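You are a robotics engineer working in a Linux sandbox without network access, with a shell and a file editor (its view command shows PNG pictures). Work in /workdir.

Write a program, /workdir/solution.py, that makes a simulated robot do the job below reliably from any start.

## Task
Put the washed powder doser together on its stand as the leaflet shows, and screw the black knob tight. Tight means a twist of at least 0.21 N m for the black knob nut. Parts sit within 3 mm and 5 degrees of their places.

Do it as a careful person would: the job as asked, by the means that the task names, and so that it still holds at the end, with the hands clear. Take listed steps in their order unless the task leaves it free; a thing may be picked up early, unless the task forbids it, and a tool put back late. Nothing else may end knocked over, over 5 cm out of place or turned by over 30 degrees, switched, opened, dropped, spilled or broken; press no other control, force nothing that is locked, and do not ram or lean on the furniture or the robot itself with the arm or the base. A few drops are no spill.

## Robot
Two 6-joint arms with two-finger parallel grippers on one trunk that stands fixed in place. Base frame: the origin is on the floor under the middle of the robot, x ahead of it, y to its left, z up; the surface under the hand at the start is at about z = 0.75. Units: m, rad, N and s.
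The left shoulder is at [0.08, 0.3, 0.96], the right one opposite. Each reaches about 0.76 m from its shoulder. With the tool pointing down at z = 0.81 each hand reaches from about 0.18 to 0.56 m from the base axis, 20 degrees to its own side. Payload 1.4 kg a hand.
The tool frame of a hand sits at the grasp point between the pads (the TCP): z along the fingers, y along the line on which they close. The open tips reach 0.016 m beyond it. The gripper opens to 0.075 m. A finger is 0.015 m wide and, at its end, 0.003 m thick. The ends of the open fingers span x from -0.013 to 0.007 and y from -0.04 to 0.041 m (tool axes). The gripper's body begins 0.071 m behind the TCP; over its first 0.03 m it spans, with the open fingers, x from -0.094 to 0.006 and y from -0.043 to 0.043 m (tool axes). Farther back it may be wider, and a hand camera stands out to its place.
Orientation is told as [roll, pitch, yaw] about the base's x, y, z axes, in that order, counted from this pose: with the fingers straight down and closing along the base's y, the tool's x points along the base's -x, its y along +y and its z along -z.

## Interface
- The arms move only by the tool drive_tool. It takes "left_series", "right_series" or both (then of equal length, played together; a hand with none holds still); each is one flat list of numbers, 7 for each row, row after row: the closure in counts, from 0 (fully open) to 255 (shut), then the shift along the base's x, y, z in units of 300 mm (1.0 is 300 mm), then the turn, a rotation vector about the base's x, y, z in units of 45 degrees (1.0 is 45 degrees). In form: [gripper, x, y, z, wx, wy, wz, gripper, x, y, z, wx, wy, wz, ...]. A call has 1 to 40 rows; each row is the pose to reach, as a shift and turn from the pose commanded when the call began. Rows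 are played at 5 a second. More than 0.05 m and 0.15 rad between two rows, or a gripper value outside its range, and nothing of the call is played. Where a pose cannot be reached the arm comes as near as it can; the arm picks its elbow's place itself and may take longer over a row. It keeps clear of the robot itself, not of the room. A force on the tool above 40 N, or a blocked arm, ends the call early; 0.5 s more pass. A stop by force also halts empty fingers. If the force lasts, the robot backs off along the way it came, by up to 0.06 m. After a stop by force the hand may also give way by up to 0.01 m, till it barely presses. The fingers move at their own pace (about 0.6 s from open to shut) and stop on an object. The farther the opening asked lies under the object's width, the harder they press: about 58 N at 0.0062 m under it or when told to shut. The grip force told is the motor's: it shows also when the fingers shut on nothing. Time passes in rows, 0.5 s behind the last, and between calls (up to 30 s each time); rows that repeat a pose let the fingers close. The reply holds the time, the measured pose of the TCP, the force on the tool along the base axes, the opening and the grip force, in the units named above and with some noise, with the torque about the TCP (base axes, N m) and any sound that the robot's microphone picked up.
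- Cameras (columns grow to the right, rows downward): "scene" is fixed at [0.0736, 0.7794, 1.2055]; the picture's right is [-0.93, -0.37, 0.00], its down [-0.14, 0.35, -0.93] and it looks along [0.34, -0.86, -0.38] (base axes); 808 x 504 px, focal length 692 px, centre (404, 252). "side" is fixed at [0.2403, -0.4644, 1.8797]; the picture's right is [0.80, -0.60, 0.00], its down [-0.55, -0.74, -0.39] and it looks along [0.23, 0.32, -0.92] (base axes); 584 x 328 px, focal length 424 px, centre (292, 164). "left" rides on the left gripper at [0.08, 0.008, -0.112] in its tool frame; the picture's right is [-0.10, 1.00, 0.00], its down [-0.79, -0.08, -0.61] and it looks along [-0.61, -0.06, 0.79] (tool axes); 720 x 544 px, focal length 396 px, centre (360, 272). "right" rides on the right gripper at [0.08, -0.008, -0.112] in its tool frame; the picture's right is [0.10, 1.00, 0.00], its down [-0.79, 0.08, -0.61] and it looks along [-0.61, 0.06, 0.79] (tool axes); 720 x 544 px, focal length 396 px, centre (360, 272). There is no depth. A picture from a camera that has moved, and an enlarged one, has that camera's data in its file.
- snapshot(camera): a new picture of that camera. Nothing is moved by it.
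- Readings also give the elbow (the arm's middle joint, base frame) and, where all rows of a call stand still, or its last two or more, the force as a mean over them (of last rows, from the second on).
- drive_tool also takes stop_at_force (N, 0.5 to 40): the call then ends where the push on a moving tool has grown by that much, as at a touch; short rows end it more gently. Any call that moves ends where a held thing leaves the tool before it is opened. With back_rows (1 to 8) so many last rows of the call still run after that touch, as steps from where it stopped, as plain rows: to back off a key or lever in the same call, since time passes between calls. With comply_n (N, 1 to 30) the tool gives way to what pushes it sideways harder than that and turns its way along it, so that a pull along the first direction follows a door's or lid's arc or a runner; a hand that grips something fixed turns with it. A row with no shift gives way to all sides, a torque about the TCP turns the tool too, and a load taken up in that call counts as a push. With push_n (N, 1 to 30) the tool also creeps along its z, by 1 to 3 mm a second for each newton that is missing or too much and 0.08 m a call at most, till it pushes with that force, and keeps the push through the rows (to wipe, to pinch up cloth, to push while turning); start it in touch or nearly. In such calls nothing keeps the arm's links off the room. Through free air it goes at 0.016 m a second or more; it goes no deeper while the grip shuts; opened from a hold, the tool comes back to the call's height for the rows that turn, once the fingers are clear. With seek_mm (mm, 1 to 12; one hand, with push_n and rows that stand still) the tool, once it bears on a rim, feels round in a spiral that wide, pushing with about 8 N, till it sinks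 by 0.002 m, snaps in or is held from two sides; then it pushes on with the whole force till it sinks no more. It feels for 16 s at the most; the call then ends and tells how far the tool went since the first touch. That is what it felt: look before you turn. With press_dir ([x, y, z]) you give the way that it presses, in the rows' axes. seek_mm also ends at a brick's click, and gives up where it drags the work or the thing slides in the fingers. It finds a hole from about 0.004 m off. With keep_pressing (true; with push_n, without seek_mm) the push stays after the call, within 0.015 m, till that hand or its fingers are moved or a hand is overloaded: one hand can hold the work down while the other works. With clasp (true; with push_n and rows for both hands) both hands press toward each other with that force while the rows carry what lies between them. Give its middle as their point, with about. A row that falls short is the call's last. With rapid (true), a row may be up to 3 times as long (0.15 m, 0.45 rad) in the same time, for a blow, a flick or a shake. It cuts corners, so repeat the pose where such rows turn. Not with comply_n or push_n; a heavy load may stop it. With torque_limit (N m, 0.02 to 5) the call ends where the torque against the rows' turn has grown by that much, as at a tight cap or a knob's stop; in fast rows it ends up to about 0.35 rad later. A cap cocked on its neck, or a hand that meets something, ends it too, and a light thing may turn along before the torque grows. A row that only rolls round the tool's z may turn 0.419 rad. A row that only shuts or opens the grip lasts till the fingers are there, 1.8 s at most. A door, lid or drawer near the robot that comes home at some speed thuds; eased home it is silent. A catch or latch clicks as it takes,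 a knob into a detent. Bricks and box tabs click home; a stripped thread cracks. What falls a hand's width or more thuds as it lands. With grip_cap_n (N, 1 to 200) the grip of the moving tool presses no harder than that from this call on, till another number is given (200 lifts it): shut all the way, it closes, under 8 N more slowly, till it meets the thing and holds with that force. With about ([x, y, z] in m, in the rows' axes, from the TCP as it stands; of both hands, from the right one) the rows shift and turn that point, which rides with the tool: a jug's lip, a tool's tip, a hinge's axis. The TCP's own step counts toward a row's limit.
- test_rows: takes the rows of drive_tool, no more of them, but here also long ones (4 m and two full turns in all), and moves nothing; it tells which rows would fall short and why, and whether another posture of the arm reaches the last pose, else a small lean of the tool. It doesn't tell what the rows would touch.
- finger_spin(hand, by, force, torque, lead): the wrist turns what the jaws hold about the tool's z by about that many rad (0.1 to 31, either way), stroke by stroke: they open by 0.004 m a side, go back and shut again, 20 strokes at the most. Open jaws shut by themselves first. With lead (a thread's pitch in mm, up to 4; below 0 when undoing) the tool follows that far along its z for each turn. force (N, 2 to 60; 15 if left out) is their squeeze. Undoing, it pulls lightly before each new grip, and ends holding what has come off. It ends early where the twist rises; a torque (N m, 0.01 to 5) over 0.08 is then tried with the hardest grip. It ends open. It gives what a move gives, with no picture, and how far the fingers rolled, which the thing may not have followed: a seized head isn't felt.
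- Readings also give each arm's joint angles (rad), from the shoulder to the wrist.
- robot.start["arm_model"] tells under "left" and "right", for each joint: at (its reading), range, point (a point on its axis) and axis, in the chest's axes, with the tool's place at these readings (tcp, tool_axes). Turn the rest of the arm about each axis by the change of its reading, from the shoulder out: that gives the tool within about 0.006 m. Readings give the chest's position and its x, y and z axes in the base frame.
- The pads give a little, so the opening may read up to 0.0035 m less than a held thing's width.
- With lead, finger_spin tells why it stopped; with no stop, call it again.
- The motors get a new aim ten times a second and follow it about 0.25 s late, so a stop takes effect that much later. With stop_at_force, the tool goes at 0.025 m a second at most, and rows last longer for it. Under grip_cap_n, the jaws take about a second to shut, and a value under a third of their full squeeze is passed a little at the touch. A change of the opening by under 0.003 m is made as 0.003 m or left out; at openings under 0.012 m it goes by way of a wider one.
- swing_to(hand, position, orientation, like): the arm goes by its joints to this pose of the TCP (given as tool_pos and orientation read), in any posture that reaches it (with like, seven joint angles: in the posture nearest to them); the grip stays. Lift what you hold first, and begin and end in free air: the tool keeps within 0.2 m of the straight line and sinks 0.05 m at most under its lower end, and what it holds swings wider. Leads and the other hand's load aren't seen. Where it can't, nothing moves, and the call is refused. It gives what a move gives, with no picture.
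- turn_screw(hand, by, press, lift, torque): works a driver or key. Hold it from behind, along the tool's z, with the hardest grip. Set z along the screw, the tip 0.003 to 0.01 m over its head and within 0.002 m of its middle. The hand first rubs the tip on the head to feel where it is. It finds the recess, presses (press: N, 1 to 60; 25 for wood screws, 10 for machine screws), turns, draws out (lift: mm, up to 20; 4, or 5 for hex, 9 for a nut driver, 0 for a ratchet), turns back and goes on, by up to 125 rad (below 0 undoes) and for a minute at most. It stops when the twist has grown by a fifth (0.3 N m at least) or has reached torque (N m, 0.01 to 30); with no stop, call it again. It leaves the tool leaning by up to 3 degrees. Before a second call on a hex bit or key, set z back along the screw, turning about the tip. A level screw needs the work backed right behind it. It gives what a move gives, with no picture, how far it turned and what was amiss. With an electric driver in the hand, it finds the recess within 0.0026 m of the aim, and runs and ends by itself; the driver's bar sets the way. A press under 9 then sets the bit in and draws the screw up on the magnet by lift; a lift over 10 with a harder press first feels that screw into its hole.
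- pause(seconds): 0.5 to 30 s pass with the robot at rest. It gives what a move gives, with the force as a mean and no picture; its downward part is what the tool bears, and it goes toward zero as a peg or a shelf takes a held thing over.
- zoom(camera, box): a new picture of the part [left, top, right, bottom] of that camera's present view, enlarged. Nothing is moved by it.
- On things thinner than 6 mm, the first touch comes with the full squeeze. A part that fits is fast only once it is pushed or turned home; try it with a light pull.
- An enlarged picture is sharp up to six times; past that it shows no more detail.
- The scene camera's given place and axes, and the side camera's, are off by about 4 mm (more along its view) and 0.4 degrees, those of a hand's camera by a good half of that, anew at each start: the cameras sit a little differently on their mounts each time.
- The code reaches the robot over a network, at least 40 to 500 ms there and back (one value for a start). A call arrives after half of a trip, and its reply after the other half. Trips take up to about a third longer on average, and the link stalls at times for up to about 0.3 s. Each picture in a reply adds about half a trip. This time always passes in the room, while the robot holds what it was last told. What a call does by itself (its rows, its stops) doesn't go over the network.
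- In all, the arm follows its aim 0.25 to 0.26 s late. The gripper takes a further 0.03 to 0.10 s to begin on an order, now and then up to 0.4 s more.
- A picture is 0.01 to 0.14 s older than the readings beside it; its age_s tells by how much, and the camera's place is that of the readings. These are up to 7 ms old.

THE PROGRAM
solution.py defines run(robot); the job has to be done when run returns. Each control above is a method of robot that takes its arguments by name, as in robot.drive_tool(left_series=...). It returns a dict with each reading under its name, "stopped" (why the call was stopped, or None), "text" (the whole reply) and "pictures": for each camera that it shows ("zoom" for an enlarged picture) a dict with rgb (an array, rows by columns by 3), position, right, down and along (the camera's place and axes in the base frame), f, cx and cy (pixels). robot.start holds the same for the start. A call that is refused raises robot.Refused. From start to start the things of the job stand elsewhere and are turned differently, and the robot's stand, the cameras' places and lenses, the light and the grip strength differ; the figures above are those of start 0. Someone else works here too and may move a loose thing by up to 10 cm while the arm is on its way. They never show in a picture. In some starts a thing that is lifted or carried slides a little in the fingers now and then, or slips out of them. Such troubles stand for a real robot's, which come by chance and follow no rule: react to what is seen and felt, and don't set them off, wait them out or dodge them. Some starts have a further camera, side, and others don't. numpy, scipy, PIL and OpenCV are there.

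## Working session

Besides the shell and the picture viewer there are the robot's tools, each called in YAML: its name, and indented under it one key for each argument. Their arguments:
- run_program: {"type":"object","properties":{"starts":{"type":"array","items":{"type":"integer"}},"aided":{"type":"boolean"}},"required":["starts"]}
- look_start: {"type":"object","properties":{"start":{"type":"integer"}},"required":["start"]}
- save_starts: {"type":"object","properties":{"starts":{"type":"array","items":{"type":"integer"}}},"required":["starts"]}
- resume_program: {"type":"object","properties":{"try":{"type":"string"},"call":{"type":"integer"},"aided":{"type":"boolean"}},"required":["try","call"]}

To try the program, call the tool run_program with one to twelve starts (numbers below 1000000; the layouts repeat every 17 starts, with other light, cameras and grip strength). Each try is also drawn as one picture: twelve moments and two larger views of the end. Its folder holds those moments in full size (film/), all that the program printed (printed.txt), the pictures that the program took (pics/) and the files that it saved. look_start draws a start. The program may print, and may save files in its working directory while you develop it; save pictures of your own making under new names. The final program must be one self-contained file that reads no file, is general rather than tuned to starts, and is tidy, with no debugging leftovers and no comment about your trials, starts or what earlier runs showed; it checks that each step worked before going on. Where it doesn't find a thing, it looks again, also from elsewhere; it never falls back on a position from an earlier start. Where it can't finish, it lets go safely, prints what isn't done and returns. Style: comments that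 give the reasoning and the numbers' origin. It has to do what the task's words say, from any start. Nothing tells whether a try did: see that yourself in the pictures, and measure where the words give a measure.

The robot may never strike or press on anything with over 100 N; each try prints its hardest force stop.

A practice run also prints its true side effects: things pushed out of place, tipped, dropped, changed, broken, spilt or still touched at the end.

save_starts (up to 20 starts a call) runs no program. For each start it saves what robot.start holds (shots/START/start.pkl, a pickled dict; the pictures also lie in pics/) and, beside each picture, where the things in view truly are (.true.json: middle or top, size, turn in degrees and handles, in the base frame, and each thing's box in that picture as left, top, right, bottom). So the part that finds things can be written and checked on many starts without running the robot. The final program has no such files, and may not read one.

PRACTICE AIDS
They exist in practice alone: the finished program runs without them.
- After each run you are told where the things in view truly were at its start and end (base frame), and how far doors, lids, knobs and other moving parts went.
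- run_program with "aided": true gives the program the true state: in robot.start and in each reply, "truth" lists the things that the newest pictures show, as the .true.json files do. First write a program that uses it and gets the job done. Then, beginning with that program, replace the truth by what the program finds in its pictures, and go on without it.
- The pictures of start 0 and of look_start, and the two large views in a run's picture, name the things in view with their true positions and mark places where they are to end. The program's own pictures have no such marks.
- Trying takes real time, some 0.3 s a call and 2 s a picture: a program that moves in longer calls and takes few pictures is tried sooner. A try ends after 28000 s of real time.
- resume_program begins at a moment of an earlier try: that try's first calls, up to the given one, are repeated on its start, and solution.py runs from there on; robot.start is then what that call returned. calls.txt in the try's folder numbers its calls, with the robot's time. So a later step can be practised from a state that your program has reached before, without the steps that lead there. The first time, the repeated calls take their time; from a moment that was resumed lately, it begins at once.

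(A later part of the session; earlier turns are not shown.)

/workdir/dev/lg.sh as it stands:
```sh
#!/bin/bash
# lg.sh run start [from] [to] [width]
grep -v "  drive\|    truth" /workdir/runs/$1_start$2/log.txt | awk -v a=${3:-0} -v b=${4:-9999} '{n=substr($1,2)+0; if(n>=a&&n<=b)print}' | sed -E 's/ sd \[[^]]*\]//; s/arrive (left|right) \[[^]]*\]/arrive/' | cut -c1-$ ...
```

run_program:
  starts: [6,8,9,10,11,12,13,14,15,16,19,20]
  aided: true

```text
start 6: the program ran to its end; ended at 1144 s after 455 calls; force stops 0; side effects: none; picture: runs/015_start6/film.png
truly, at the start (base frame, m): outlet spout middle [0.384, -0.002, 0.772], turned -96.0 degrees; white wear plate middle [0.608, 0.071, 0.765], turned -61.0 degrees; blue cup wheel middle [0.517, 0.182, 0.762], turned -76.0 degrees; measuring cup middle [0.475, -0.163, 0.768], turned -115.0 degrees; measuring cup middle [0.37, -0.254, 0.768], turned -59.0 degrees; measuring cup middle [0.349, -0.394, 0.768], turned -132.0 degrees; yellow top plate middle [0.536, -0.373, 0.764], turned -114.0 degrees; powder hopper middle [0.478, -0.521, 0.791], turned -18.0 degrees; black knob nut middle [0.45, -0.037, 0.761], turned 69.0 degrees; leaflet middle [0.688, -0.449, 0.899], turned -95.0 degrees; berry powder tub middle [0.766, 0.184, 0.806], turned -99.0 degrees; orange powder tub middle [0.752, 0.06, 0.806], turned -111.0 degrees
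truly, at the end (base frame, m): outlet spout middle [0.533, -0.142, 0.821], turned -120.0 degrees; white wear plate middle [0.574, -0.146, 0.85], turned -97.0 degrees; blue cup wheel middle [0.574, -0.146, 0.855], turned -97.0 degrees; measuring cup middle [0.535, -0.141, 0.861], turned -115.0 degrees; measuring cup middle [0.598, -0.114, 0.861], turned -35.0 degrees; measuring cup middle [0.589, -0.183, 0.861], turned -101.0 degrees; yellow top plate middle [0.573, -0.146, 0.881], turned -97.0 degrees; powder hopper middle [0.614, -0.15, 0.921], turned 84.0 degrees; black knob nut middle [0.603, -0.236, 0.897], turned 64.0 degrees; leaflet middle [0.688, -0.449, 0.899], turned -95.0 degrees
DONE

start 8: the program did not end by itself; ended at 86 s after 28 calls; force stops 0; side effects: none; picture: runs/015_start8/film.png
truly, at the start (base frame, m): outlet spout middle [0.384, 0.065, 0.772], turned -80.0 degrees; white wear plate middle [0.584, 0.12, 0.765], turned -56.0 degrees; blue cup wheel middle [0.454, 0.215, 0.762], turned -80.0 degrees; measuring cup middle [0.395, -0.19, 0.768], turned -64.0 degrees; measuring cup middle [0.485, -0.226, 0.768], turned -84.0 degrees; measuring cup middle [0.375, -0.349, 0.768], turned -118.0 degrees; yellow top plate middle [0.564, -0.338, 0.764], turned -109.0 degrees; powder hopper middle [0.48, -0.5, 0.791], turned 4.0 degrees; black knob nut middle [0.41, -0.081, 0.761], turned 77.0 degrees; leaflet middle [0.722, -0.422, 0.899], turned -91.0 degrees; berry powder tub middle [0.73, 0.248, 0.806], turned -94.0 degrees; orange powder tub middle [0.729, 0.123, 0.806], turned -106.0 degrees
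truly, at the end (base frame, m): outlet spout middle [0.384, 0.065, 0.772], turned -80.0 degrees; white wear plate middle [0.584, 0.12, 0.765], turned -56.0 degrees; blue cup wheel middle [0.454, 0.215, 0.762], turned -80.0 degrees; measuring cup middle [0.395, -0.19, 0.768], turned -64.0 degrees; measuring cup middle [0.485, -0.226, 0.768], turned -84.0 degrees; measuring cup middle [0.375, -0.349, 0.768], turned -118.0 degrees; yellow top plate middle [0.564, -0.338, 0.764], turned -109.0 degrees; powder hopper middle [0.48, -0.5, 0.791], turned 4.0 degrees; black knob nut middle [0.41, -0.081, 0.761], turned 77.0 degrees; leaflet middle [0.722, -0.422, 0.899], turned -91.0 degrees

start 9: the program ran to its end; ended at 1069 s after 430 calls; force stops 0; side effects: none; picture: runs/015_start9/film.png
truly, at the start (base frame, m): outlet spout middle [0.406, 0.185, 0.772], turned -55.0 degrees; white wear plate middle [0.563, 0.217, 0.765], turned -47.0 degrees; blue cup wheel middle [0.439, 0.296, 0.762], turned -79.0 degrees; measuring cup middle [0.42, -0.085, 0.768], turned -56.0 degrees; measuring cup middle [0.413, -0.157, 0.768], turned -68.0 degrees; measuring cup middle [0.5, -0.293, 0.768], turned -76.0 degrees; yellow top plate middle [0.6, -0.192, 0.764], turned -97.0 degrees; powder hopper middle [0.542, -0.366, 0.791], turned 11.0 degrees; black knob nut middle [0.375, 0.107, 0.761], turned 78.0 degrees; berry powder tub middle [0.688, 0.366, 0.806], turned -85.0 degrees; orange powder tub middle [0.705, 0.242, 0.806], turned -97.0 degrees; leaflet middle [0.78, -0.298, 0.899], turned -82.0 degrees
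truly, at the end (base frame, m): outlet spout middle [0.544, -0.008, 0.821], turned -69.0 degrees; white wear plate middle [0.584, -0.002, 0.85], turned -82.0 degrees; blue cup wheel middle [0.584, -0.002, 0.855], turned -82.0 degrees; measuring cup middle [0.599, 0.035, 0.861], turned -65.0 degrees; measuring cup middle [0.608, -0.034, 0.861], turned -61.0 degrees; measuring cup middle [0.544, -0.008, 0.861], turned -45.0 degrees; yellow top plate middle [0.584, -0.002, 0.881], turned -82.0 degrees; powder hopper middle [0.623, 0.003, 0.921], turned 98.0 degrees; black knob nut middle [0.635, -0.082, 0.897], turned 64.0 degrees; berry powder tub middle [0.688, 0.366, 0.806], turned -85.0 degrees; orange powder tub middle [0.705, 0.242, 0.806], turned -97.0 degrees
DONE

start 10: the program did not end by itself; ended at 100 s after 28 calls; force stops 0; side effects: none; picture: runs/015_start10/film.png
truly, at the start (base frame, m): outlet spout middle [0.449, 0.012, 0.772], turned -67.0 degrees; white wear plate middle [0.589, 0.009, 0.765], turned -68.0 degrees; blue cup wheel middle [0.475, 0.14, 0.762], turned -89.0 degrees; measuring cup middle [0.453, -0.204, 0.768], turned -78.0 degrees; measuring cup middle [0.358, -0.37, 0.768], turned -108.0 degrees; measuring cup middle [0.303, -0.456, 0.768], turned -87.0 degrees; yellow top plate middle [0.497, -0.413, 0.764], turned -120.0 degrees; powder hopper middle [0.441, -0.597, 0.791], turned -4.0 degrees; black knob nut middle [0.389, -0.062, 0.761], turned 117.0 degrees; leaflet middle [0.641, -0.532, 0.899], turned -101.0 degrees; berry powder tub middle [0.757, 0.119, 0.806], turned -103.0 degrees
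truly, at the end (base frame, m): outlet spout middle [0.449, 0.012, 0.772], turned -67.0 degrees; white wear plate middle [0.589, 0.009, 0.765], turned -68.0 degrees; blue cup wheel middle [0.475, 0.14, 0.762], turned -89.0 degrees; measuring cup middle [0.453, -0.204, 0.768], turned -78.0 degrees; measuring cup middle [0.358, -0.37, 0.768], turned -108.0 degrees; measuring cup middle [0.303, -0.456, 0.768], turned -87.0 degrees; yellow top plate middle [0.497, -0.413, 0.764], turned -120.0 degrees; powder hopper middle [0.441, -0.597, 0.791], turned -4.0 degrees; black knob nut middle [0.389, -0.062, 0.761], turned 117.0 degrees; leaflet middle [0.641, -0.532, 0.899], turned -101.0 degrees

start 11: the program did not end by itself; ended at 65 s after 20 calls; force stops 0; side effects: none; picture: runs/015_start11/film.png
truly, at the start (base frame, m): outlet spout middle [0.497, 0.004, 0.772], turned -111.0 degrees; white wear plate middle [0.626, -0.019, 0.765], turned -70.0 degrees; blue cup wheel middle [0.529, 0.114, 0.762], turned -87.0 degrees; measuring cup middle [0.341, -0.315, 0.768], turned -76.0 degrees; measuring cup middle [0.393, -0.361, 0.768], turned -132.0 degrees; measuring cup middle [0.384, -0.419, 0.768], turned -74.0 degrees; yellow top plate middle [0.502, -0.444, 0.764], turned -121.0 degrees; powder hopper middle [0.436, -0.592, 0.791], turned -9.0 degrees; black knob nut middle [0.396, -0.119, 0.761], turned 60.0 degrees; leaflet middle [0.627, -0.572, 0.899], turned -103.0 degrees
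truly, at the end (base frame, m): outlet spout middle [0.497, 0.004, 0.772], turned -111.0 degrees; white wear plate middle [0.626, -0.019, 0.765], turned -70.0 degrees; blue cup wheel middle [0.529, 0.114, 0.762], turned -87.0 degrees; measuring cup middle [0.341, -0.315, 0.768], turned -76.0 degrees; measuring cup middle [0.393, -0.361, 0.768], turned -132.0 degrees; measuring cup middle [0.384, -0.419, 0.768], turned -74.0 degrees; yellow top plate middle [0.502, -0.444, 0.764], turned -121.0 degrees; powder hopper middle [0.436, -0.592, 0.791], turned -9.0 degrees; black knob nut middle [0.396, -0.119, 0.761], turned 60.0 degrees

start 12: the program did not end by itself; ended at 89 s after 28 calls; force stops 0; side effects: none; picture: runs/015_start12/film.png
truly, at the start (base frame, m): outlet spout middle [0.392, 0.223, 0.772], turned -107.0 degrees; white wear plate middle [0.541, 0.275, 0.765], turned -42.0 degrees; blue cup wheel middle [0.407, 0.351, 0.762], turned -58.0 degrees; measuring cup middle [0.486, -0.101, 0.768], turned -64.0 degrees; measuring cup middle [0.452, -0.052, 0.768], turned -61.0 degrees; measuring cup middle [0.479, -0.188, 0.768], turned -108.0 degrees; yellow top plate middle [0.628, -0.178, 0.764], turned -93.0 degrees; powder hopper middle [0.611, -0.358, 0.791], turned 17.0 degrees; black knob nut middle [0.374, 0.119, 0.761], turned 91.0 degrees; orange powder tub middle [0.681, 0.311, 0.806], turned -92.0 degrees; berry powder tub middle [0.654, 0.433, 0.806], turned -80.0 degrees; leaflet middle [0.797, -0.242, 0.899], turned -78.0 degrees
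truly, at the end (base frame, m): outlet spout middle [0.392, 0.223, 0.772], turned -107.0 degrees; white wear plate middle [0.541, 0.275, 0.765], turned -42.0 degrees; blue cup wheel middle [0.407, 0.351, 0.762], turned -58.0 degrees; measuring cup middle [0.486, -0.101, 0.768], turned -64.0 degrees; measuring cup middle [0.452, -0.052, 0.768], turned -61.0 degrees; measuring cup middle [0.479, -0.188, 0.768], turned -108.0 degrees; yellow top plate middle [0.628, -0.178, 0.764], turned -93.0 degrees; powder hopper middle [0.611, -0.358, 0.791], turned 17.0 degrees; black knob nut middle [0.374, 0.119, 0.761], turned 91.0 degrees; berry powder tub middle [0.654, 0.433, 0.806], turned -80.0 degrees; orange powder tub middle [0.681, 0.311, 0.806], turned -92.0 degrees

start 13: the program ran to its end; ended at 489 s after 195 calls; force stops 0; side effects: none; picture: runs/015_start13/film.png
truly, at the start (base frame, m): outlet spout middle [0.399, 0.224, 0.772], turned -89.0 degrees; white wear plate middle [0.544, 0.301, 0.765], turned -47.0 degrees; blue cup wheel middle [0.414, 0.349, 0.762], turned -56.0 degrees; measuring cup middle [0.422, -0.071, 0.768], turned -50.0 degrees; measuring cup middle [0.465, -0.183, 0.768], turned -79.0 degrees; measuring cup middle [0.509, -0.139, 0.768], turned -94.0 degrees; yellow top plate middle [0.637, -0.158, 0.764], turned -96.0 degrees; powder hopper middle [0.581, -0.338, 0.791], turned 20.0 degrees; black knob nut middle [0.469, 0.153, 0.761], turned 102.0 degrees; orange powder tub middle [0.69, 0.317, 0.806], turned -92.0 degrees; berry powder tub middle [0.661, 0.439, 0.806], turned -80.0 degrees; leaflet middle [0.816, -0.227, 0.899], turned -78.0 degrees
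truly, at the end (base frame, m): outlet spout middle [0.552, 0.053, 0.821], turned -103.0 degrees; white wear plate middle [0.591, 0.062, 0.85], turned -77.0 degrees; blue cup wheel middle [0.591, 0.062, 0.855], turned -77.0 degrees; measuring cup middle [0.603, 0.1, 0.861], turned -55.0 degrees; measuring cup middle [0.465, -0.183, 0.768], turned -79.0 degrees; measuring cup middle [0.509, -0.139, 0.768], turned -94.0 degrees; yellow top plate middle [0.637, -0.158, 0.764], turned -96.0 degrees; powder hopper middle [0.581, -0.338, 0.791], turned 20.0 degrees; black knob nut middle [0.469, 0.153, 0.761], turned 102.0 degrees; orange powder tub middle [0.69, 0.317, 0.806], turned -92.0 degrees; berry powder tub middle [0.661, 0.439, 0.806], turned -80.0 degrees; leaflet middle [0.816, -0.227, 0.899], turned -78.0 degrees
step(kind); save(job, str(n + 1))
    ~~~~~~~~^^^^^^
  File "solution.py", line 1712, in step
    if self.assemble(kind):
       ~~~~~~~~~~~~~^^^^^^
  File "solution.py", line 1699, in assemble
    raise Trouble("the %s is not seated" % kind.name)
<run_path>.Trouble: the measuring cup is not seated

start 14: the program ran to its end; ended at 271 s after 92 calls; force stops 0; side effects: none; picture: runs/015_start14/film.png
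truly, at the start (base frame, m): outlet spout middle [0.359, 0.153, 0.772], turned -63.0 degrees; white wear plate middle [0.549, 0.249, 0.765], turned -44.0 degrees; blue cup wheel middle [0.442, 0.32, 0.762], turned -73.0 degrees; measuring cup middle [0.412, -0.041, 0.768], turned -90.0 degrees; measuring cup middle [0.491, -0.182, 0.768], turned -101.0 degrees; measuring cup middle [0.455, -0.293, 0.768], turned -96.0 degrees; yellow top plate middle [0.622, -0.187, 0.764], turned -102.0 degrees; powder hopper middle [0.6, -0.375, 0.791], turned -5.0 degrees; black knob nut middle [0.406, 0.091, 0.761], turned 125.0 degrees; berry powder tub middle [0.666, 0.404, 0.806], turned -82.0 degrees; orange powder tub middle [0.69, 0.282, 0.806], turned -94.0 degrees; leaflet middle [0.793, -0.254, 0.899], turned -79.0 degrees
truly, at the end (base frame, m): outlet spout middle [0.542, 0.023, 0.821], turned -69.0 degrees; white wear plate middle [0.549, 0.249, 0.765], turned -44.0 degrees; blue cup wheel middle [0.442, 0.32, 0.762], turned -73.0 degrees; measuring cup middle [0.412, -0.041, 0.768], turned -90.0 degrees; measuring cup middle [0.491, -0.182, 0.768], turned -101.0 degrees; measuring cup middle [0.455, -0.293, 0.768], turned -96.0 degrees; yellow top plate middle [0.622, -0.187, 0.764], turned -102.0 degrees; powder hopper middle [0.6, -0.375, 0.791], turned -5.0 degrees; black knob nut middle [0.406, 0.091, 0.761], turned 125.0 degrees; berry powder tub middle [0.666, 0.404, 0.806], turned -82.0 degrees; leaflet middle [0.793, -0.254, 0.899], turned -79.0 degrees
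; save(job, str(n + 1))
    ~~~~~~~~^^^^^^
  File "solution.py", line 1722, in step
    self.search(kind, lost.place)
    ~~~~~~~~~~~^^^^^^^^^^^^^^^^^^
  File "solution.py", line 1229, in search
    raise Trouble("the %s was not found" % kind.name)
<run_path>.Trouble: the outlet spout was not found

start 15: the program ran to its end; ended at 883 s after 410 calls; force stops 0; side effects: none; picture: runs/015_start15/film.png
truly, at the start (base frame, m): outlet spout middle [0.425, 0.118, 0.772], turned -107.0 degrees; white wear plate middle [0.579, 0.141, 0.765], turned -56.0 degrees; blue cup wheel middle [0.513, 0.249, 0.762], turned -82.0 degrees; measuring cup middle [0.459, -0.101, 0.768], turned -122.0 degrees; measuring cup middle [0.446, -0.168, 0.768], turned -93.0 degrees; measuring cup middle [0.375, -0.284, 0.768], turned -99.0 degrees; yellow top plate middle [0.55, -0.292, 0.764], turned -108.0 degrees; powder hopper middle [0.492, -0.468, 0.791], turned 5.0 degrees; black knob nut middle [0.386, -0.064, 0.761], turned 70.0 degrees; leaflet middle [0.712, -0.396, 0.899], turned -92.0 degrees; berry powder tub middle [0.725, 0.269, 0.806], turned -94.0 degrees; orange powder tub middle [0.724, 0.144, 0.806], turned -106.0 degrees
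truly, at the end (base frame, m): outlet spout middle [0.526, -0.079, 0.821], turned -131.0 degrees; white wear plate middle [0.566, -0.079, 0.85], turned -91.0 degrees; blue cup wheel middle [0.566, -0.079, 0.855], turned -91.0 degrees; measuring cup middle [0.526, -0.078, 0.861], turned -123.0 degrees; measuring cup middle [0.587, -0.045, 0.861], turned -71.0 degrees; measuring cup middle [0.585, -0.114, 0.861], turned -82.0 degrees; yellow top plate middle [0.567, -0.079, 0.881], turned -91.0 degrees; powder hopper middle [0.606, -0.08, 0.921], turned 89.0 degrees; black knob nut middle [0.605, -0.166, 0.897], turned 76.0 degrees; leaflet middle [0.712, -0.396, 0.899], turned -92.0 degrees
DONE

start 16: the program did not end by itself; ended at 108 s after 28 calls; force stops 0; side effects: none; picture: runs/015_start16/film.png
truly, at the start (base frame, m): outlet spout middle [0.447, 0.1, 0.772], turned -57.0 degrees; white wear plate middle [0.618, 0.085, 0.765], turned -70.0 degrees; blue cup wheel middle [0.521, 0.206, 0.762], turned -92.0 degrees; measuring cup middle [0.468, -0.136, 0.768], turned -58.0 degrees; measuring cup middle [0.406, -0.308, 0.768], turned -97.0 degrees; measuring cup middle [0.431, -0.415, 0.768], turned -72.0 degrees; yellow top plate middle [0.585, -0.33, 0.764], turned -112.0 degrees; powder hopper middle [0.502, -0.5, 0.791], turned -6.0 degrees; black knob nut middle [0.486, 0.039, 0.761], turned 97.0 degrees; leaflet middle [0.735, -0.434, 0.899], turned -92.0 degrees; berry powder tub middle [0.767, 0.233, 0.806], turned -95.0 degrees; orange powder tub middle [0.762, 0.108, 0.806], turned -107.0 degrees
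truly, at the end (base frame, m): outlet spout middle [0.447, 0.1, 0.772], turned -57.0 degrees; white wear plate middle [0.618, 0.085, 0.765], turned -70.0 degrees; blue cup wheel middle [0.521, 0.206, 0.762], turned -92.0 degrees; measuring cup middle [0.468, -0.136, 0.768], turned -58.0 degrees; measuring cup middle [0.406, -0.308, 0.768], turned -97.0 degrees; measuring cup middle [0.431, -0.415, 0.768], turned -72.0 degrees; yellow top plate middle [0.585, -0.33, 0.764], turned -112.0 degrees; powder hopper middle [0.502, -0.5, 0.791], turned -6.0 degrees; black knob nut middle [0.486, 0.039, 0.761], turned 97.0 degrees; leaflet middle [0.735, -0.434, 0.899], turned -92.0 degrees

start 19: the program ran to its end; ended at 707 s after 330 calls; force stops 0; side effects: none; picture: runs/015_start19/film.png
truly, at the start (base frame, m): outlet spout middle [0.39, 0.008, 0.772], turned -117.0 degrees; white wear plate middle [0.596, 0.026, 0.765], turned -67.0 degrees; blue cup wheel middle [0.526, 0.135, 0.762], turned -98.0 degrees; measuring cup middle [0.402, -0.249, 0.768], turned -89.0 degrees; measuring cup middle [0.339, -0.374, 0.768], turned -123.0 degrees; measuring cup middle [0.364, -0.435, 0.768], turned -101.0 degrees; yellow top plate middle [0.493, -0.403, 0.764], turned -122.0 degrees; powder hopper middle [0.386, -0.537, 0.791], turned -23.0 degrees; black knob nut middle [0.389, -0.106, 0.761], turned 67.0 degrees; leaflet middle [0.63, -0.488, 0.899], turned -101.0 degrees; berry powder tub middle [0.764, 0.124, 0.806], turned -105.0 degrees
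truly, at the end (base frame, m): outlet spout middle [0.504, -0.18, 0.821], turned -145.0 degrees; white wear plate middle [0.543, -0.188, 0.85], turned -102.0 degrees; blue cup wheel middle [0.543, -0.188, 0.855], turned -100.0 degrees; measuring cup middle [0.504, -0.18, 0.861], turned -85.0 degrees; measuring cup middle [0.556, -0.226, 0.861], turned -144.0 degrees; measuring cup middle [0.569, -0.157, 0.861], turned -60.0 degrees; yellow top plate middle [0.542, -0.188, 0.881], turned -102.0 degrees; powder hopper middle [0.581, -0.196, 0.921], turned 78.0 degrees; black knob nut middle [0.564, -0.28, 0.905], turned 25.0 degrees; leaflet middle [0.63, -0.488, 0.899], turned -101.0 degrees; orange powder tub middle [0.739, 0.001, 0.806], turned -117.0 degrees
(other.q)) > 10 * MM else None
                                                ~~~~~~~~~^^^^^^
  File "solution.py", line 773, in balls
    pivots, _, T = self.chain(q + self.offsets)
                              ~~^~~~~~~~~~~~~~
TypeError: unsupported operand type(s) for +: 'NoneType' and 'float'

start 20: the program did not end by itself; ended at 57 s after 22 calls; force stops 0; side effects: none; picture: runs/015_start20/film.png
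truly, at the start (base frame, m): outlet spout middle [0.392, 0.041, 0.772], turned -93.0 degrees; white wear plate middle [0.611, 0.125, 0.765], turned -57.0 degrees; blue cup wheel middle [0.466, 0.24, 0.762], turned -76.0 degrees; measuring cup middle [0.459, -0.13, 0.768], turned -62.0 degrees; measuring cup middle [0.43, -0.292, 0.768], turned -101.0 degrees; measuring cup middle [0.457, -0.387, 0.768], turned -108.0 degrees; yellow top plate middle [0.578, -0.323, 0.764], turned -118.0 degrees; powder hopper middle [0.516, -0.479, 0.791], turned 5.0 degrees; black knob nut middle [0.473, -0.004, 0.761], turned 63.0 degrees; berry powder tub middle [0.759, 0.25, 0.806], turned -95.0 degrees; orange powder tub middle [0.756, 0.125, 0.806], turned -107.0 degrees
truly, at the end (base frame, m): outlet spout middle [0.392, 0.041, 0.772], turned -93.0 degrees; white wear plate middle [0.611, 0.125, 0.765], turned -57.0 degrees; blue cup wheel middle [0.466, 0.24, 0.762], turned -76.0 degrees; measuring cup middle [0.459, -0.13, 0.768], turned -62.0 degrees; measuring cup middle [0.43, -0.292, 0.768], turned -101.0 degrees; measuring cup middle [0.457, -0.387, 0.768], turned -108.0 degrees; yellow top plate middle [0.578, -0.323, 0.764], turned -118.0 degrees; powder hopper middle [0.516, -0.479, 0.791], turned 5.0 degrees; black knob nut middle [0.473, -0.004, 0.761], turned 63.0 degrees; leaflet middle [0.738, -0.419, 0.899], turned -92.0 degrees; orange powder tub middle [0.756, 0.125, 0.806], turned -107.0 degrees
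```

```bash
cd /workdir; cat runs/015_start8/printed.txt | tail -3; dev/lg.sh 015 8 | tail -2; for s in 6 9 13 14 15 19; do echo "== $s"; grep -h "LOST\|TROUBLE\|wide\|left the tool\|wiggled\|TIGHT \|Trouble:" runs/015_start$s/log.txt | cut -c1-150; done
```

```text
[28 744s] vote blue cup wheel [457.4 219.4 749.4] yaw 40.9 lean 0.3 447.04
[28 765s] vote outlet spout [389.2  65.5 748.7] yaw -0.0 lean 0.1 83.43
== 6
[144 1181s] wiggled 7.00 9.47 0.58
[240 1476s] wiggled 7.00 22.52 11.86
[301 1663s] wiggled 7.00 1.88 0.42
[450 2128s] TIGHT 0.48 0.06
== 9
[52 920s] wiggled 7.00 33.15 24.72
[111 1083s] wiggled 7.00 19.82 2.82
[216 1422s] wide 0.62 0.97 [573.3   5.2 895.6] yaw 38.7 lean 0.3
[218 1432s] wiggled 7.00 22.88 12.98
[273 1624s] wiggled 7.00 1.70 0.51
[425 2089s] TIGHT 0.44 0.05
== 13
[97 1033s] wide 0.53 0.69 [580.0  76.5 896.9] yaw -74.6 lean 0.3
[128 1118s] wiggled 7.00 20.20 3.81
[154 1188s] wide 0.58 0.58 [587.1 114.9 859.6] yaw -3.2 lean 1.9
[158 1203s] wide 0.59 0.60 [592.5 116.4 858.1] yaw -3.5 lean 0.5
[161 1212s] wide 0.59 0.59 [591.7 116.1 857.4] yaw -3.5 lean 0.3
[163 1228s] wiggled 7.00 12.14 11.33
[166 1236s] wide 0.61 0.62 [597.9 112.9 867.9] yaw -3.5 lean 1.6
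[169 1247s] wide 0.56 0.59 [586.9 116.4 860.3] yaw -3.7 lean 0.4
[172 1257s] wide 0.60 0.60 [593.1 115.3 858.0] yaw -3.2 lean 0.5
[174 1277s] wiggled 7.00 10.57 10.93
[177 1283s] wide 0.61 0.61 [600.3 114.9 867.1] yaw -3.1 lean 1.9
[181 1298s] wide 0.60 0.59 [588.9 117.0 861.4] yaw -3.3 lean 1.1
[184 1309s] wide 0.65 0.69 [589.3 115.9 861.3] yaw -3.1 lean 0.1
[186 1337s] wiggled 7.00 10.34 0.14
[192 1355s] TROUBLE the measuring cup is not seated
<run_path>.Trouble: the measuring cup is not seated
== 14
[51 888s]   drive left 6 t=161 [531.6  19.0 871.3] w=0.0 lead [ 2.6 17.6 -6.3 -0.8  1.8 -4.7] F [-1.1 -0.3  0.1] Mz 0.00 stopped in row 6 (left hand):
[51 888s] TROUBLE the outlet spout slipped out of the fingers
[51 888s] LOST the outlet spout slipped out of the fingers [535.2  17.9 819.3]
<run_path>.Trouble: the outlet spout was not found
== 15
[81 985s] wiggled 7.00 8.84 0.55
[102 1032s] wide 0.68 0.96 [552.7 -84.3 868.4] yaw 28.2 lean 0.5
[405 1929s] TIGHT 0.58 0.06
== 19
[65 929s]   drive right 7 t=198 [589.5  16.2 815.0] w=0.0 lead [  4.0 -26.0   3.1  -4.4   8.6  -4.7] F [ 0.6 -0.1 -0.7] Mz -0.01 stopped in row 7 (rig
[65 929s] TROUBLE the white wear plate slipped out of the fingers
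[65 929s] LOST the white wear plate slipped out of the fingers [593.7  18.6 785.4]
[136 1109s]   drive right 7 t=348 [ 395.2 -255.6  833.0] w=0.0 lead [  0.6 -12.5  -4.6  -0.2  -1.2   1.5] F [-0.8 -0.1 -0.1] Mz -0.01 stopped in row 6
[136 1109s] TROUBLE the measuring cup slipped out of the fingers
[136 1109s] LOST the measuring cup slipped out of the fingers [ 396.7 -255.3  789.6]
[177 1245s] wiggled 7.00 9.20 0.10
[203 1338s] wiggled 7.00 9.31 0.33
[241 1447s]   drive right 24 t=543 [ 420.3 -396.1  930.7] w=0.0 lead [ 489.6  417.0 -617.1  178.7   67.8  117.9] F [ 2.5 -0.6 -1.1] Mz 0.00 stopped in
[241 1447s] TROUBLE the yellow top plate slipped out of the fingers
[241 1447s] LOST the yellow top plate slipped out of the fingers [ 421.4 -396.2  899.3]
```

```bash
cd /workdir; dev/lg.sh 015 13 140 200 210 | grep -v "arrive\|File\|\^\|self\.\|job\."; dev/lg.sh 015 19 136 142 200;  dev/lg.sh 015 19 300 340 200 | grep -v "arrive\|\^"
```

```text
[141 1153s] recheck measuring cup [416.0 -64.1 750.3] yaw 0.0 lean 0.4 was [414.2 -66.8 751.6] yaw 0.0 lean 0.6 0.92 244.51
[143 1156s] recheck measuring cup [415.5 -64.2 749.3] yaw 0.0 lean 0.4 was [416.0 -64.1 750.3] yaw 0.0 lean 0.4 0.91 235.61
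[143 1156s] grasp miss [-2.3  2.2 -3.0]
[145 1160s] recheck measuring cup [415.2 -64.6 749.5] yaw 0.0 lean 0.4 was [415.5 -64.2 749.3] yaw 0.0 lean 0.4 0.95 234.83
[145 1160s] grasp miss [-2.4  1.1 -1.4]
[147 1163s] recheck measuring cup [415.7 -64.5 749.5] yaw 0.0 lean 0.4 was [415.2 -64.6 749.5] yaw 0.0 lean 0.4 0.91 233.66
[147 1163s] grasp miss [ 1.2 -0.5 -0.7]
[154 1188s] wide 0.58 0.58 [587.1 114.9 859.6] yaw -3.2 lean 1.9
[154 1188s] measure measuring cup [-35.0  16.1  24.6] yaw 71.6 lean 1.7 moved [-1.5 -0.8 -1.0 13.2 13.5 -0.0] [(0.58, 349), (0.43, 718), (0.2, 27), (0.46, 308), (0.57, 1004)] [array([-1.4,  0.3, -0.3, -3.9, -0.
[154 1188s] lined up? [  3.9   0.7 -16.2 -15.4 -25.8  -3.3] aside 3.95 gap 4.59
[158 1203s] wide 0.59 0.60 [592.5 116.4 858.1] yaw -3.5 lean 0.5
[158 1203s] measure measuring cup [-35.1  21.5  23.1] yaw 71.3 lean 0.5 moved [ 0.2  0.2 -0.7  1.3  6.3  0.1] [(0.6, 347), (0.39, 719), (0.27, 27), (0.47, 312), (0.59, 1019)] [array([-0.8, -0.0, -0.4, -4.2,  2.
[158 1203s] lined up? [ -1.2  -0.9 -14.7  -5.8  -6.4   0.6] aside 1.46 gap 3.07
[161 1212s] wide 0.59 0.59 [591.7 116.1 857.4] yaw -3.5 lean 0.3
[161 1212s] measure measuring cup [-35.1  20.7  22.4] yaw 71.3 lean 0.3 moved [ 0.5  0.8  0.1  4.3 -2.8  0.5] [(0.59, 347), (0.39, 714), (0.27, 27), (0.45, 311), (0.58, 1009)] [array([-0.6,  0.6, -0.1, -2.6, -0
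[161 1212s] lined up? [ -0.4  -0.6 -14.0  -5.6   1.0   0.1] aside 0.73 gap 2.38
[162 1217s] lowered 13.98 6.10 12.14
[163 1228s] wiggled 7.00 12.14 11.33
[166 1236s] wide 0.61 0.62 [597.9 112.9 867.9] yaw -3.5 lean 1.6
[166 1236s] measure measuring cup [-30.4  25.8  32.9] yaw 71.3 lean 1.6 moved [ 1.2 -1.6  0.5 -6.3 -4.5 -0.0] [(0.62, 357), (0.41, 699), (0.28, 32), (0.44, 283), (0.57, 1136)] [array([ 0.2, -2.2, -1.5, -0.9, -2
[169 1247s] wide 0.56 0.59 [586.9 116.4 860.3] yaw -3.7 lean 0.4
[169 1247s] measure measuring cup [-36.6  16.1  25.3] yaw 71.1 lean 0.4 moved [-3.8  1.3  0.6  5.0  8.3 -0.1] [(0.59, 359), (0.38, 715), (0.34, 27), (0.5, 308), (0.61, 1004)] [array([-2.5, -0.1,  0.4, -0.9,  1.
[169 1247s] lined up? [  4.4  -0.9 -16.9  -2.8  -7.2   5.0] aside 4.49 gap 5.30
[172 1257s] wide 0.60 0.60 [593.1 115.3 858.0] yaw -3.2 lean 0.5
[172 1257s] measure measuring cup [-34.0  21.8  23.0] yaw 71.6 lean 0.5 moved [ 1.2 -0.2 -0.9  1.3  4.4 -0.0] [(0.6, 345), (0.41, 708), (0.32, 27), (0.47, 311), (0.58, 1027)] [array([-1.1, -0.2, -0.0, -2.4,  3.
[172 1257s] lined up? [ -1.8   0.1 -14.6  -2.4  -7.8  -3.9] aside 1.78 gap 2.96
[173 1262s] lowered 14.56 6.10 10.57
[174 1277s] wiggled 7.00 10.57 10.93
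[177 1283s] wide 0.61 0.61 [600.3 114.9 867.1] yaw -3.1 lean 1.9
[177 1283s] measure measuring cup [-31.6  28.6  32.4] yaw 71.7 lean 2.0 moved [  1.5  -0.6  -1.0 -17.8 -13.6   0.0] [(0.61, 359), (0.54, 699), (0.79, 32), (0.38, 284), (0.58, 1150)] [array([ 0.5, -1.4, -2.0, -4
[181 1298s] wide 0.60 0.59 [588.9 117.0 861.4] yaw -3.3 lean 1.1
[181 1298s] measure measuring cup [-36.6  19.0  26.2] yaw 71.5 lean 1.1 moved [-1.9  1.1  0.3 17.9  7.5 -0.0] [(0.6, 353), (0.51, 716), (0.9, 28), (0.46, 310), (0.61, 1030)] [array([-2.4, -0.2,  0.2, -1.2, -1.3
[181 1298s] lined up? [  1.4  -1.6 -17.8 -16.9  -8.2   2.9] aside 2.11 gap 6.16
[184 1309s] wide 0.65 0.69 [589.3 115.9 861.3] yaw -3.1 lean 0.1
[184 1309s] measure measuring cup [-35.5  18.3  26.3] yaw 71.7 lean 0.1 moved [-2.2  1.4  0.0 -0.5  4.9  0.1] [(0.69, 360), (0.54, 715), (0.87, 28), (0.51, 308), (0.59, 1035)] [array([-3.3,  1.0, -0.3, -5.9,  3
[184 1309s] lined up? [  1.8  -0.4 -17.9   1.4  -0.7  -1.2] aside 1.88 gap 6.27
[185 1317s] lowered 17.87 6.10 10.34
[186 1337s] wiggled 7.00 10.34 0.14
[192 1354s] measure measuring cup [-35.8  26.0   6.3] yaw 71.6 lean 0.4 moved [ 5.5  2.6 -2.1 -6.1 -4.6  0.0] [(0.52, 366), (0.47, 833), (0.56, 34), (0.37, 278), (0.51, 1208)] [array([-1.2,  2.2,  0.9, -0.2,  1
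[192 1355s] SEATED measuring cup [ 5.1  2.8 -2.1 -6.1 -4.5 12.0] 0.52
[192 1355s] TROUBLE the measuring cup is not seated
[192 1355s] Traceback (most recent call last):
[136 1109s] TROUBLE the measuring cup slipped out of the fingers
[136 1109s] LOST the measuring cup slipped out of the fingers [ 396.7 -255.3  789.6]
[139 1114s] vote measuring cup [ 392.7 -255.3  750.3] yaw 0.0 lean 0.0 29.39
[139 1118s] PLAN measuring cup 0.00 right [13.0 25.0 33.8] 30.00 -25.82 [ 562.9 -167.8  843.4] yaw 40.5 lean 0.0
[142 1127s] recheck measuring cup [ 350.4 -440.7  750.5] yaw -0.0 lean 0.8 was [ 351.2 -441.1  751.2] yaw -0.0 lean 0.1 0.92 185.74
[301 1623s] measure powder hopper [ 0.1 39.2 45.2] yaw 0.1 lean 0.1 moved [-0.8  0.1  0.0  1.7  0.1  2.1] [(0.92, 1272), (0.77, 226), (0.0, 0), (0.9, 64), (0.33, 108), (0.45, 81), (0.0, 0), (0.49, 90)
[301 1623s] SEATED powder hopper [-0.8  0.1  0.0  1.7  0.1  2.1] 0.92
[301 1623s] CHECKPOINT 8 call 301
[301 1624s] PLAN black knob nut 1.41 right [16.0  6.0 21.0] 40.00 29.98 [ 556.1 -289.9  893.4] yaw 31.2 lean 0.0
[304 1633s] recheck black knob nut [ 382.3 -112.5  749.7] yaw -0.1 lean 0.2 was [ 385.0 -112.6  750.5] yaw 0.0 lean 0.2 0.86 111.91
[306 1636s] recheck black knob nut [ 383.4 -113.6  749.4] yaw -0.0 lean 0.4 was [ 382.3 -112.5  749.7] yaw -0.1 lean 0.2 0.87 142.04
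[308 1639s] recheck black knob nut [ 383.6 -113.3  749.5] yaw -0.0 lean 0.4 was [ 383.4 -113.6  749.4] yaw -0.0 lean 0.4 0.87 134.96
[308 1639s] grasp miss [ 1.5  0.4 -0.1]
[315 1660s] measure black knob nut [88.8 40.6 70.1] yaw 133.5 lean 0.9 moved [-0.1 -1.2  0.5 -4.3 -1.5 -0.0] [(0.85, 157), (0.82, 215), (0.0, 0), (0.93, 96), (0.72, 90), (0.45, 76), (0.57, 87), (0.44,
[315 1660s] lined up? [  0.1   2.9 -11.7  14.5   7.2   4.9] aside 2.87 gap 7.62
[318 1666s] measure black knob nut [86.4 40.0 67.6] yaw 133.7 lean 0.1 moved [ 0.1 -0.1  0.0 -2.0  1.7 -0.0] [(0.87, 158), (0.72, 209), (0.0, 0), (0.94, 95), (0.71, 90), (0.39, 77), (0.52, 86), (0.42,
[318 1666s] lined up? [ 0.1  0.4 -9.2  0.6 -1.8  0.9] aside 0.37 gap 5.09
[319 1670s] lowered 9.19 -1.40 0.33
[322 1688s] measure black knob nut [86.0 41.1 58.2] yaw 133.8 lean 0.2 moved [ 1.1 -0.3 -0.2  2.8 -1.1  0.0] [(0.87, 115), (0.76, 94), (0.0, 0), (0.87, 31), (0.82, 45), (0.0, 0), (0.51, 58), (0.0, 0),
[326 1698s] TIGHTEN right 65.00 77.18 85.00
[327 1699s] Traceback (most recent call last):
```

View /workdir/runs/015_start13/ov_161_measure.jpg

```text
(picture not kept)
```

```bash
cd /workdir; grep -h "find_stand\|\] stand \[\|fingers" runs/015_start13/log.txt | cut -c1-260; grep -h "\] measure" runs/015_start13/log.txt | sed -E 's/ yaw.*moved \[[^]]*\]//; s/array//g' | cut -c1-220 | head -14; awk '{n=substr($1,2)+0; if(n>=44&&n<=53)print}' runs/015_start14/log.txt | cut -c1-200 | sed -E 's/; white.*//'
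```

```text
[6 24s] find_stand left [605.5  51.4 864.4] yaw -75.2 lean 5.6
[8 44s] find_stand left [571.7  51.7 838.7] yaw -74.5 lean 1.9
[10 64s] find_stand left [562.6  56.8 836.3] yaw -76.9 lean 0.1
[12 77s] find_stand left [572.8  57.8 838.0] yaw -76.3 lean 0.3
[16 202s] fingers left [ 1.2 -4.4  1.7] 0.97
[18 320s] find_stand right [588.4  60.9 830.6] yaw -76.1 lean 0.6
[20 336s] find_stand right [581.3  69.2 841.2] yaw -75.6 lean 0.2
[22 474s] find_stand right [587.0  73.2 835.0] yaw -74.8 lean 0.6
[24 489s] find_stand right [580.2  72.9 837.3] yaw -75.0 lean 0.1
[28 655s] fingers right [ 0.6 -0.8 -3.4] 0.97
[28 655s] stand [581.0  76.8 835.0] yaw -74.8 lean 0.0 [(array([-40.4,  19.1, -17.3, 104.6, -30.1, -31.1]), array([ 0.7,  0.3,  1.7,  0.1, -2.2,  0.3])), (array([22.7, -3.7,  4.6, -5.8, -7.8, -1.5]), array([-0.1, -0.1, -0.4, -6.1,  1.0,  0.2]))]
[42 903s] measure outlet spout [ -1.2 -38.7   6.0] [(0.85, 320), (0.93, 1540)] [([ 2.6,  2.0,  0.2, -1.6, -0.4,  0.6]), ([-0.0, -1.7,  0.6,  3.7, -2.3, -2.6])]
[45 910s] measure outlet spout [  2.0 -42.1   7.9] [(0.84, 322), (0.93, 1547)] [([ 1.5, -0.6,  0.6,  2.0, -2.1, -4.0]), ([-0.1, -1.8,  0.7,  3.5, -2.2, -2.7])]
[48 916s] measure outlet spout [ -2.2 -38.7   5.2] [(0.84, 320), (0.93, 1543)] [([ 2.4,  1.6,  0.6, -1.7, -0.7,  0.4]), ([-0.1, -1.8,  0.7,  3.6, -2.2, -2.7])]
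[51 922s] measure outlet spout [  1.7 -41.4   4.9] [(0.86, 324), (0.93, 1535)] [([ 1.4, -0.4,  0.6,  1.8, -1.4, -4.3]), ([-0.0, -1.8,  0.7,  3.7, -2.0, -2.6])]
[55 931s] measure outlet spout [ -2.2 -39.1   5.0] [(0.84, 320), (0.93, 1539)] [([ 2.3,  1.6,  0.5, -1.6, -1.1,  0.7]), ([-0.1, -1.7,  0.7,  3.3, -2.2, -2.8])]
[58 938s] measure outlet spout [  2.0 -42.3   6.6] [(0.86, 321), (0.93, 1545)] [([ 1.5, -0.4,  0.7,  1.6, -1.6, -3.8]), ([-0.1, -1.8,  0.7,  3.5, -2.0, -2.7])]
[61 945s] measure outlet spout [ -2.7 -39.2   2.2] [(0.84, 320), (0.92, 1529)] [([ 2.3,  1.7,  0.4, -1.9, -0.2,  1.0]), ([-0.1, -1.9,  0.6,  3.9, -2.0, -2.6])]
[64 952s] measure outlet spout [  2.7 -41.1   0.1] [(0.84, 346), (0.93, 1492)] [([ 1.5, -0.4,  0.9,  1.2, -1.3, -4.5]), ([-0.0, -1.8,  0.7,  4.0, -2.0, -2.5])]
[67 958s] measure outlet spout [ -1.4 -37.9   5.5] [(0.84, 343), (0.93, 1540)] [([ 2.1,  1.6,  0.4, -1.8, -0.8,  0.5]), ([-0.0, -1.8,  0.8,  3.7, -2.1, -2.4])]
[70 964s] measure outlet spout [  1.2 -41.4   6.3] [(0.86, 345), (0.92, 1545)] [([ 1.4, -0.5,  0.7,  1.6, -2.0, -3.6]), ([-0.1, -1.8,  0.7,  3.8, -2.1, -2.6])]
[80 986s] measure outlet spout [  0.1 -40.7 -36.0] [(0.85, 386), (0.93, 1680)] [([ 1.8,  0.3, -1.2,  0.2, -0.3, -3.0]), ([-0.1, -1.7,  0.8,  3.5, -2.2, -2.8])]
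[94 1024s] measure white wear plate [-1.5 -4.7 63.2] [(0.91, 1013), (0.9, 610), (0.64, 316)] [([-3.3, -0.1,  0.0, -2.2,  5.0, -1.5]), ([ 1.1,  1.2, -0.8, -0.6,  0.4,  1.0])]
[97 1033s] measure white wear plate [ 0.0 -1.0 61.9] [(0.69, 1016), (0.78, 647), (0.59, 304)] [([-2.8, -0.5, -0.6, -4.2,  5.8,  1.2]), ([ 1.5,  0.9, -1.0,  0.3,  0.7,  2.0])]
[109 1068s] measure white wear plate [0.3 0.4 0.2] [(0.89, 920), (0.89, 1020), (0.79, 324)] [([-0.0, -0.6, -1.8, -1.0,  2.7, -2.6]), ([ 0.6,  1.2, -0.5, -0.9,  0.2, -0.2])]
[44 868s]     truth spout 540,20,862 y-67 t0
[45 871s]     truth spout 540,20,862 y-67 t0
[45 871s] measure outlet spout [  2.8 -42.0   4.7] yaw 76.0 lean 0.0 sd [0.1 0.1 0.1 2.3 2.3 0.1] moved [-1.6 -2.4  0.0  3.1 -1.6 -0.0] [(0.87, 340), (0.89, 1468)] [array([-1.0, -1.0, -1.6,  3.2,  0.3
[45 871s] lined up? [  1.4   3.1 -40.7  -0.1  -0.6  -1.9] aside 3.42 gap 4.74
[46 875s]   drive left 7 t=151 [532.4  18.7 892.7] w=33.0 lead [  5.0   4.4  19.0 -23.8  10.1  -4.4] F [ 0.4  0.3 -0.9] Mz -0.03  
[46 875s] arrive left [ 1  1  1 -1  1 -1] [-0.6  0.9 -0.6 -1.3 -3.2  4.3]
[47 878s]   drive left 7 t=154 [531.9  19.0 894.2] w=33.0 lead [  5.4  15.2   4.3 -12.4  11.1  -9.1] F [ 0.0 -0.3 -0.6] Mz 0.03  
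[47 878s] arrive left [ 1  1  1 -1  1 -1] [-0.2  0.6 -2.2  5.7  2.6 -1.2]
[48 879s]     truth spout 543,24,864 y-67 t1
[49 881s]     truth spout 543,24,864 y-67 t1
[49 881s] measure outlet spout [ -0.8 -38.7   7.1] yaw 76.0 lean 0.5 sd [0.1 0.1 0.1 2.2 2.3 0.1] moved [ 0.8  1.9 -0.1 -3.2  2.9 -0.0] [(0.88, 339), (0.9, 1504)] [array([-0.0,  1.0, -1.6,  0.1,  1.6,
[49 881s] lined up? [ -1.1  -1.0 -43.1   8.9  -0.3  -1.2] aside 1.48 gap 7.07
[50 885s]   drive left 6 t=158 [530.9  18.6 883.1] w=33.0 lead [  4.5  10.0  11.3 -22.1  12.0  -7.9] F [-1.0  0.2  0.0] Mz -0.03  
[50 885s] lowered 41.70 30.50 30.75
[51 888s]   drive left 6 t=161 [531.6  19.0 871.3] w=0.0 lead [ 2.6 17.6 -6.3 -0.8  1.8 -4.7] F [-1.1 -0.3  0.1] Mz 0.00 stopped in row 6 (left hand): the held thing left the tool; the commanded pose 
[51 888s] TROUBLE the outlet spout slipped out of the fingers
[51 888s] LOST the outlet spout slipped out of the fingers [535.2  17.9 819.3]
[52 889s]   drive left 2 t=163 [532.0  19.5 871.6] w=74.9 lead [ 1.4 -2.4 -4.4 -4.2  0.4 -0.2] F [ 1.6 -0.7  0.6] Mz -0.04  
[53 893s]   drive right 20 t=168 [ 332.5 -381.2 1018.6] w=75.0 lead [ -9.6 -28.9  -3.4   5.3 -18.0   4.5] F [ 0.8  0.3 -0.6] Mz -0.04  
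```

```bash
cd /workdir; awk '{n=substr($1,2)+0; if(n>=39&&n<=71)print}' runs/015_start13/log.txt | grep -v "measure" | cut -c1-150 | sed -E 's/; white.*//' | uniq -f2 | cut -c1-140 | head -52
```

```text
[39 897s]   drive right 22 t=192 [ 464.3 -100.0  957.9] w=75.0 lead [  4.4   5.9  10.4 -10.1 -10.9 -10.1] F [ 0.3  0.7 -0.1] Mz -0.03  
[40 900s]   drive left 7 t=195 [538.7  67.6 892.8] w=32.3 lead [  4.8   8.5   1.6 -11.2  11.1  -3.2] F [ 0.4 -0.5  0.0] Mz 0.01  
[40 900s] arrive left [ 1  1  1 -1  1 -1] [ 0.9  0.2  2.6 -0.7 -3.4  0.4]
[41 901s]     truth spout 553,55,863 y-103 t0
[42 903s] lined up? [ -0.9  -1.5 -42.0  -1.3  -5.5   0.4] aside 1.76 gap 6.03
[43 907s]   drive left 7 t=199 [536.9  65.7 894.3] w=32.3 lead [-4.2 16.9 -2.4 -9.2 -9.6 10.0] F [-0.7  0.1 -0.3] Mz 0.01  
[43 907s] arrive left [-1  1  1 -1 -1  1] [ 0.3  0.2 -2.6 -0.2  6.5  1.4]
[44 908s]     truth spout 550,51,865 y-103 t0
[45 910s] lined up? [  1.5   2.5 -43.9  -4.2   7.8   1.4] aside 2.90 gap 7.89
[46 913s]   drive left 7 t=202 [538.2  68.7 891.8] w=32.3 lead [ 6.1 16.2 -5.0 -6.7 15.4 -3.3] F [-0.3  0.4 -0.4] Mz -0.01  
[46 913s] arrive left [ 1  1  1 -1  1 -1] [ 0.2 -0.1 -0.5  5.4  0.2  0.4]
[47 914s]     truth spout 553,56,862 y-103 t1
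[48 916s] lined up? [ -0.7  -2.5 -41.2   8.6  -1.9   0.4] aside 2.60 gap 5.20
[49 919s]   drive left 7 t=206 [537.4  66.1 891.3] w=32.3 lead [ -4.1  11.6   3.2 -13.1 -11.1   5.4] F [-0.1 -0.6  0.2] Mz -0.02  
[49 919s] arrive left [-1  1  1 -1 -1  1] [-0.2  0.1 -0.2 -1.7 -0.3 -4.3]
[50 920s]     truth spout 551,51,862 y-103 t0
[51 922s] lined up? [  0.9   2.0 -40.9  -6.5  -0.2  -4.3] aside 2.18 gap 4.85
[52 926s]   drive left 7 t=210 [539.2  69.5 889.4] w=32.3 lead [ 8.3 10.6 -3.5 -4.9 15.4 -3.4] F [ 0.1 -0.2  0.3] Mz 0.02  
[52 926s] arrive left [ 1  1  1 -1  1 -1] [-0.7 -0.9  2.0  2.9 -1.7 -1.3]
[53 929s]   drive left 7 t=213 [537.7  68.6 891.8] w=32.3 lead [  3.5  14.3  -2.5 -11.0   4.9  -7.5] F [-0.2  0.2 -0.2] Mz -0.01  
[53 929s] arrive left [ 1  1  1 -1  1 -1] [ 0.8 -0.1 -0.4 -5.2  0.6 -4.8]
[54 930s]     truth spout 552,56,862 y-103 t0
[55 931s] lined up? [ -0.3  -2.4 -41.0  -0.7  -0.3  -4.8] aside 2.43 gap 5.02
[56 935s]   drive left 7 t=216 [536.9  65.8 893.1] w=32.3 lead [ -3.4  16.9  -1.6 -11.7  -6.3   6.8] F [-0.6  0.0  0.0] Mz 0.02  
[56 935s] arrive left [-1  1  1 -1 -1  1] [ 0.5  0.3 -1.8  3.9 -0.0  2.1]
[57 936s]     truth spout 550,51,864 y-103 t0
[58 938s] lined up? [  1.7   2.5 -42.6  -0.3   0.9   2.1] aside 3.04 gap 6.62
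[59 942s]   drive left 7 t=221 [537.9  68.6 889.0] w=32.3 lead [  4.7   6.7   5.0 -17.5   9.6  -2.7] F [ 0.6 -0.2  0.9] Mz 0.03  
[59 942s] arrive left [ 1  1  1 -1  1 -1] [ 0.5 -0.2  2.3 -5.8 -6.4  1.7]
[60 943s]     truth spout 552,56,859 y-103 t0
[61 945s] lined up? [ -0.0  -2.8 -38.2  -1.6  -8.2   1.7] aside 2.79 gap 2.25
[62 948s]   drive left 7 t=225 [538.1  66.0 890.1] w=32.1 lead [-2.3 10.4 -3.1 -4.9 -6.5  6.9] F [-3.3  1.4 -0.9] Mz -0.03  
[62 948s] arrive left [-1  1  1 -1 -1  1] [-0.8  0.1  1.3  3.3  1.2 -0.1]
[63 950s]     truth spout 551,51,857 y-103 t0
[64 952s] lined up? [  0.3   2.8 -36.1   2.4   0.4  -0.1] aside 2.86 gap 0.09
[65 955s]   drive left 7 t=229 [539.1  68.3 895.9] w=32.1 lead [  5.0  10.1   5.2 -13.2   8.7  -6.6] F [ 0.9 -0.1  0.3] Mz -0.02  
[65 955s] arrive left [ 1  1  1 -1  1 -1] [-0.7  0.2 -1.0 -0.1  1.6 -3.1]
[66 956s]     truth spout 553,55,862 y-103 t0
[67 958s] lined up? [ -1.6  -1.9 -41.5   3.1  -1.0  -3.1] aside 2.54 gap 5.52
[68 961s]   drive left 7 t=232 [537.5  66.4 896.6] w=32.1 lead [ -3.1  13.1   3.3 -15.0  -9.1   6.0] F [-0.9  0.3 -0.4] Mz -0.02  
[68 961s] arrive left [-1  1  1 -1 -1  1] [ 0.1 -0.2 -1.5  0.0  0.4 -0.8]
[69 962s]     truth spout 551,52,863 y-103 t0
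[70 964s] lined up? [  1.0   1.5 -42.3  -5.4   1.0  -0.8] aside 1.82 gap 6.31
[71 968s]   drive left 6 t=236 [537.4  67.2 885.3] w=32.1 lead [ -2.5  14.0   0.8 -13.0 -11.3   5.7] F [ 0.9 -1.0  0.5] Mz -0.01  
[71 968s] lowered 42.31 30.50 31.32
```

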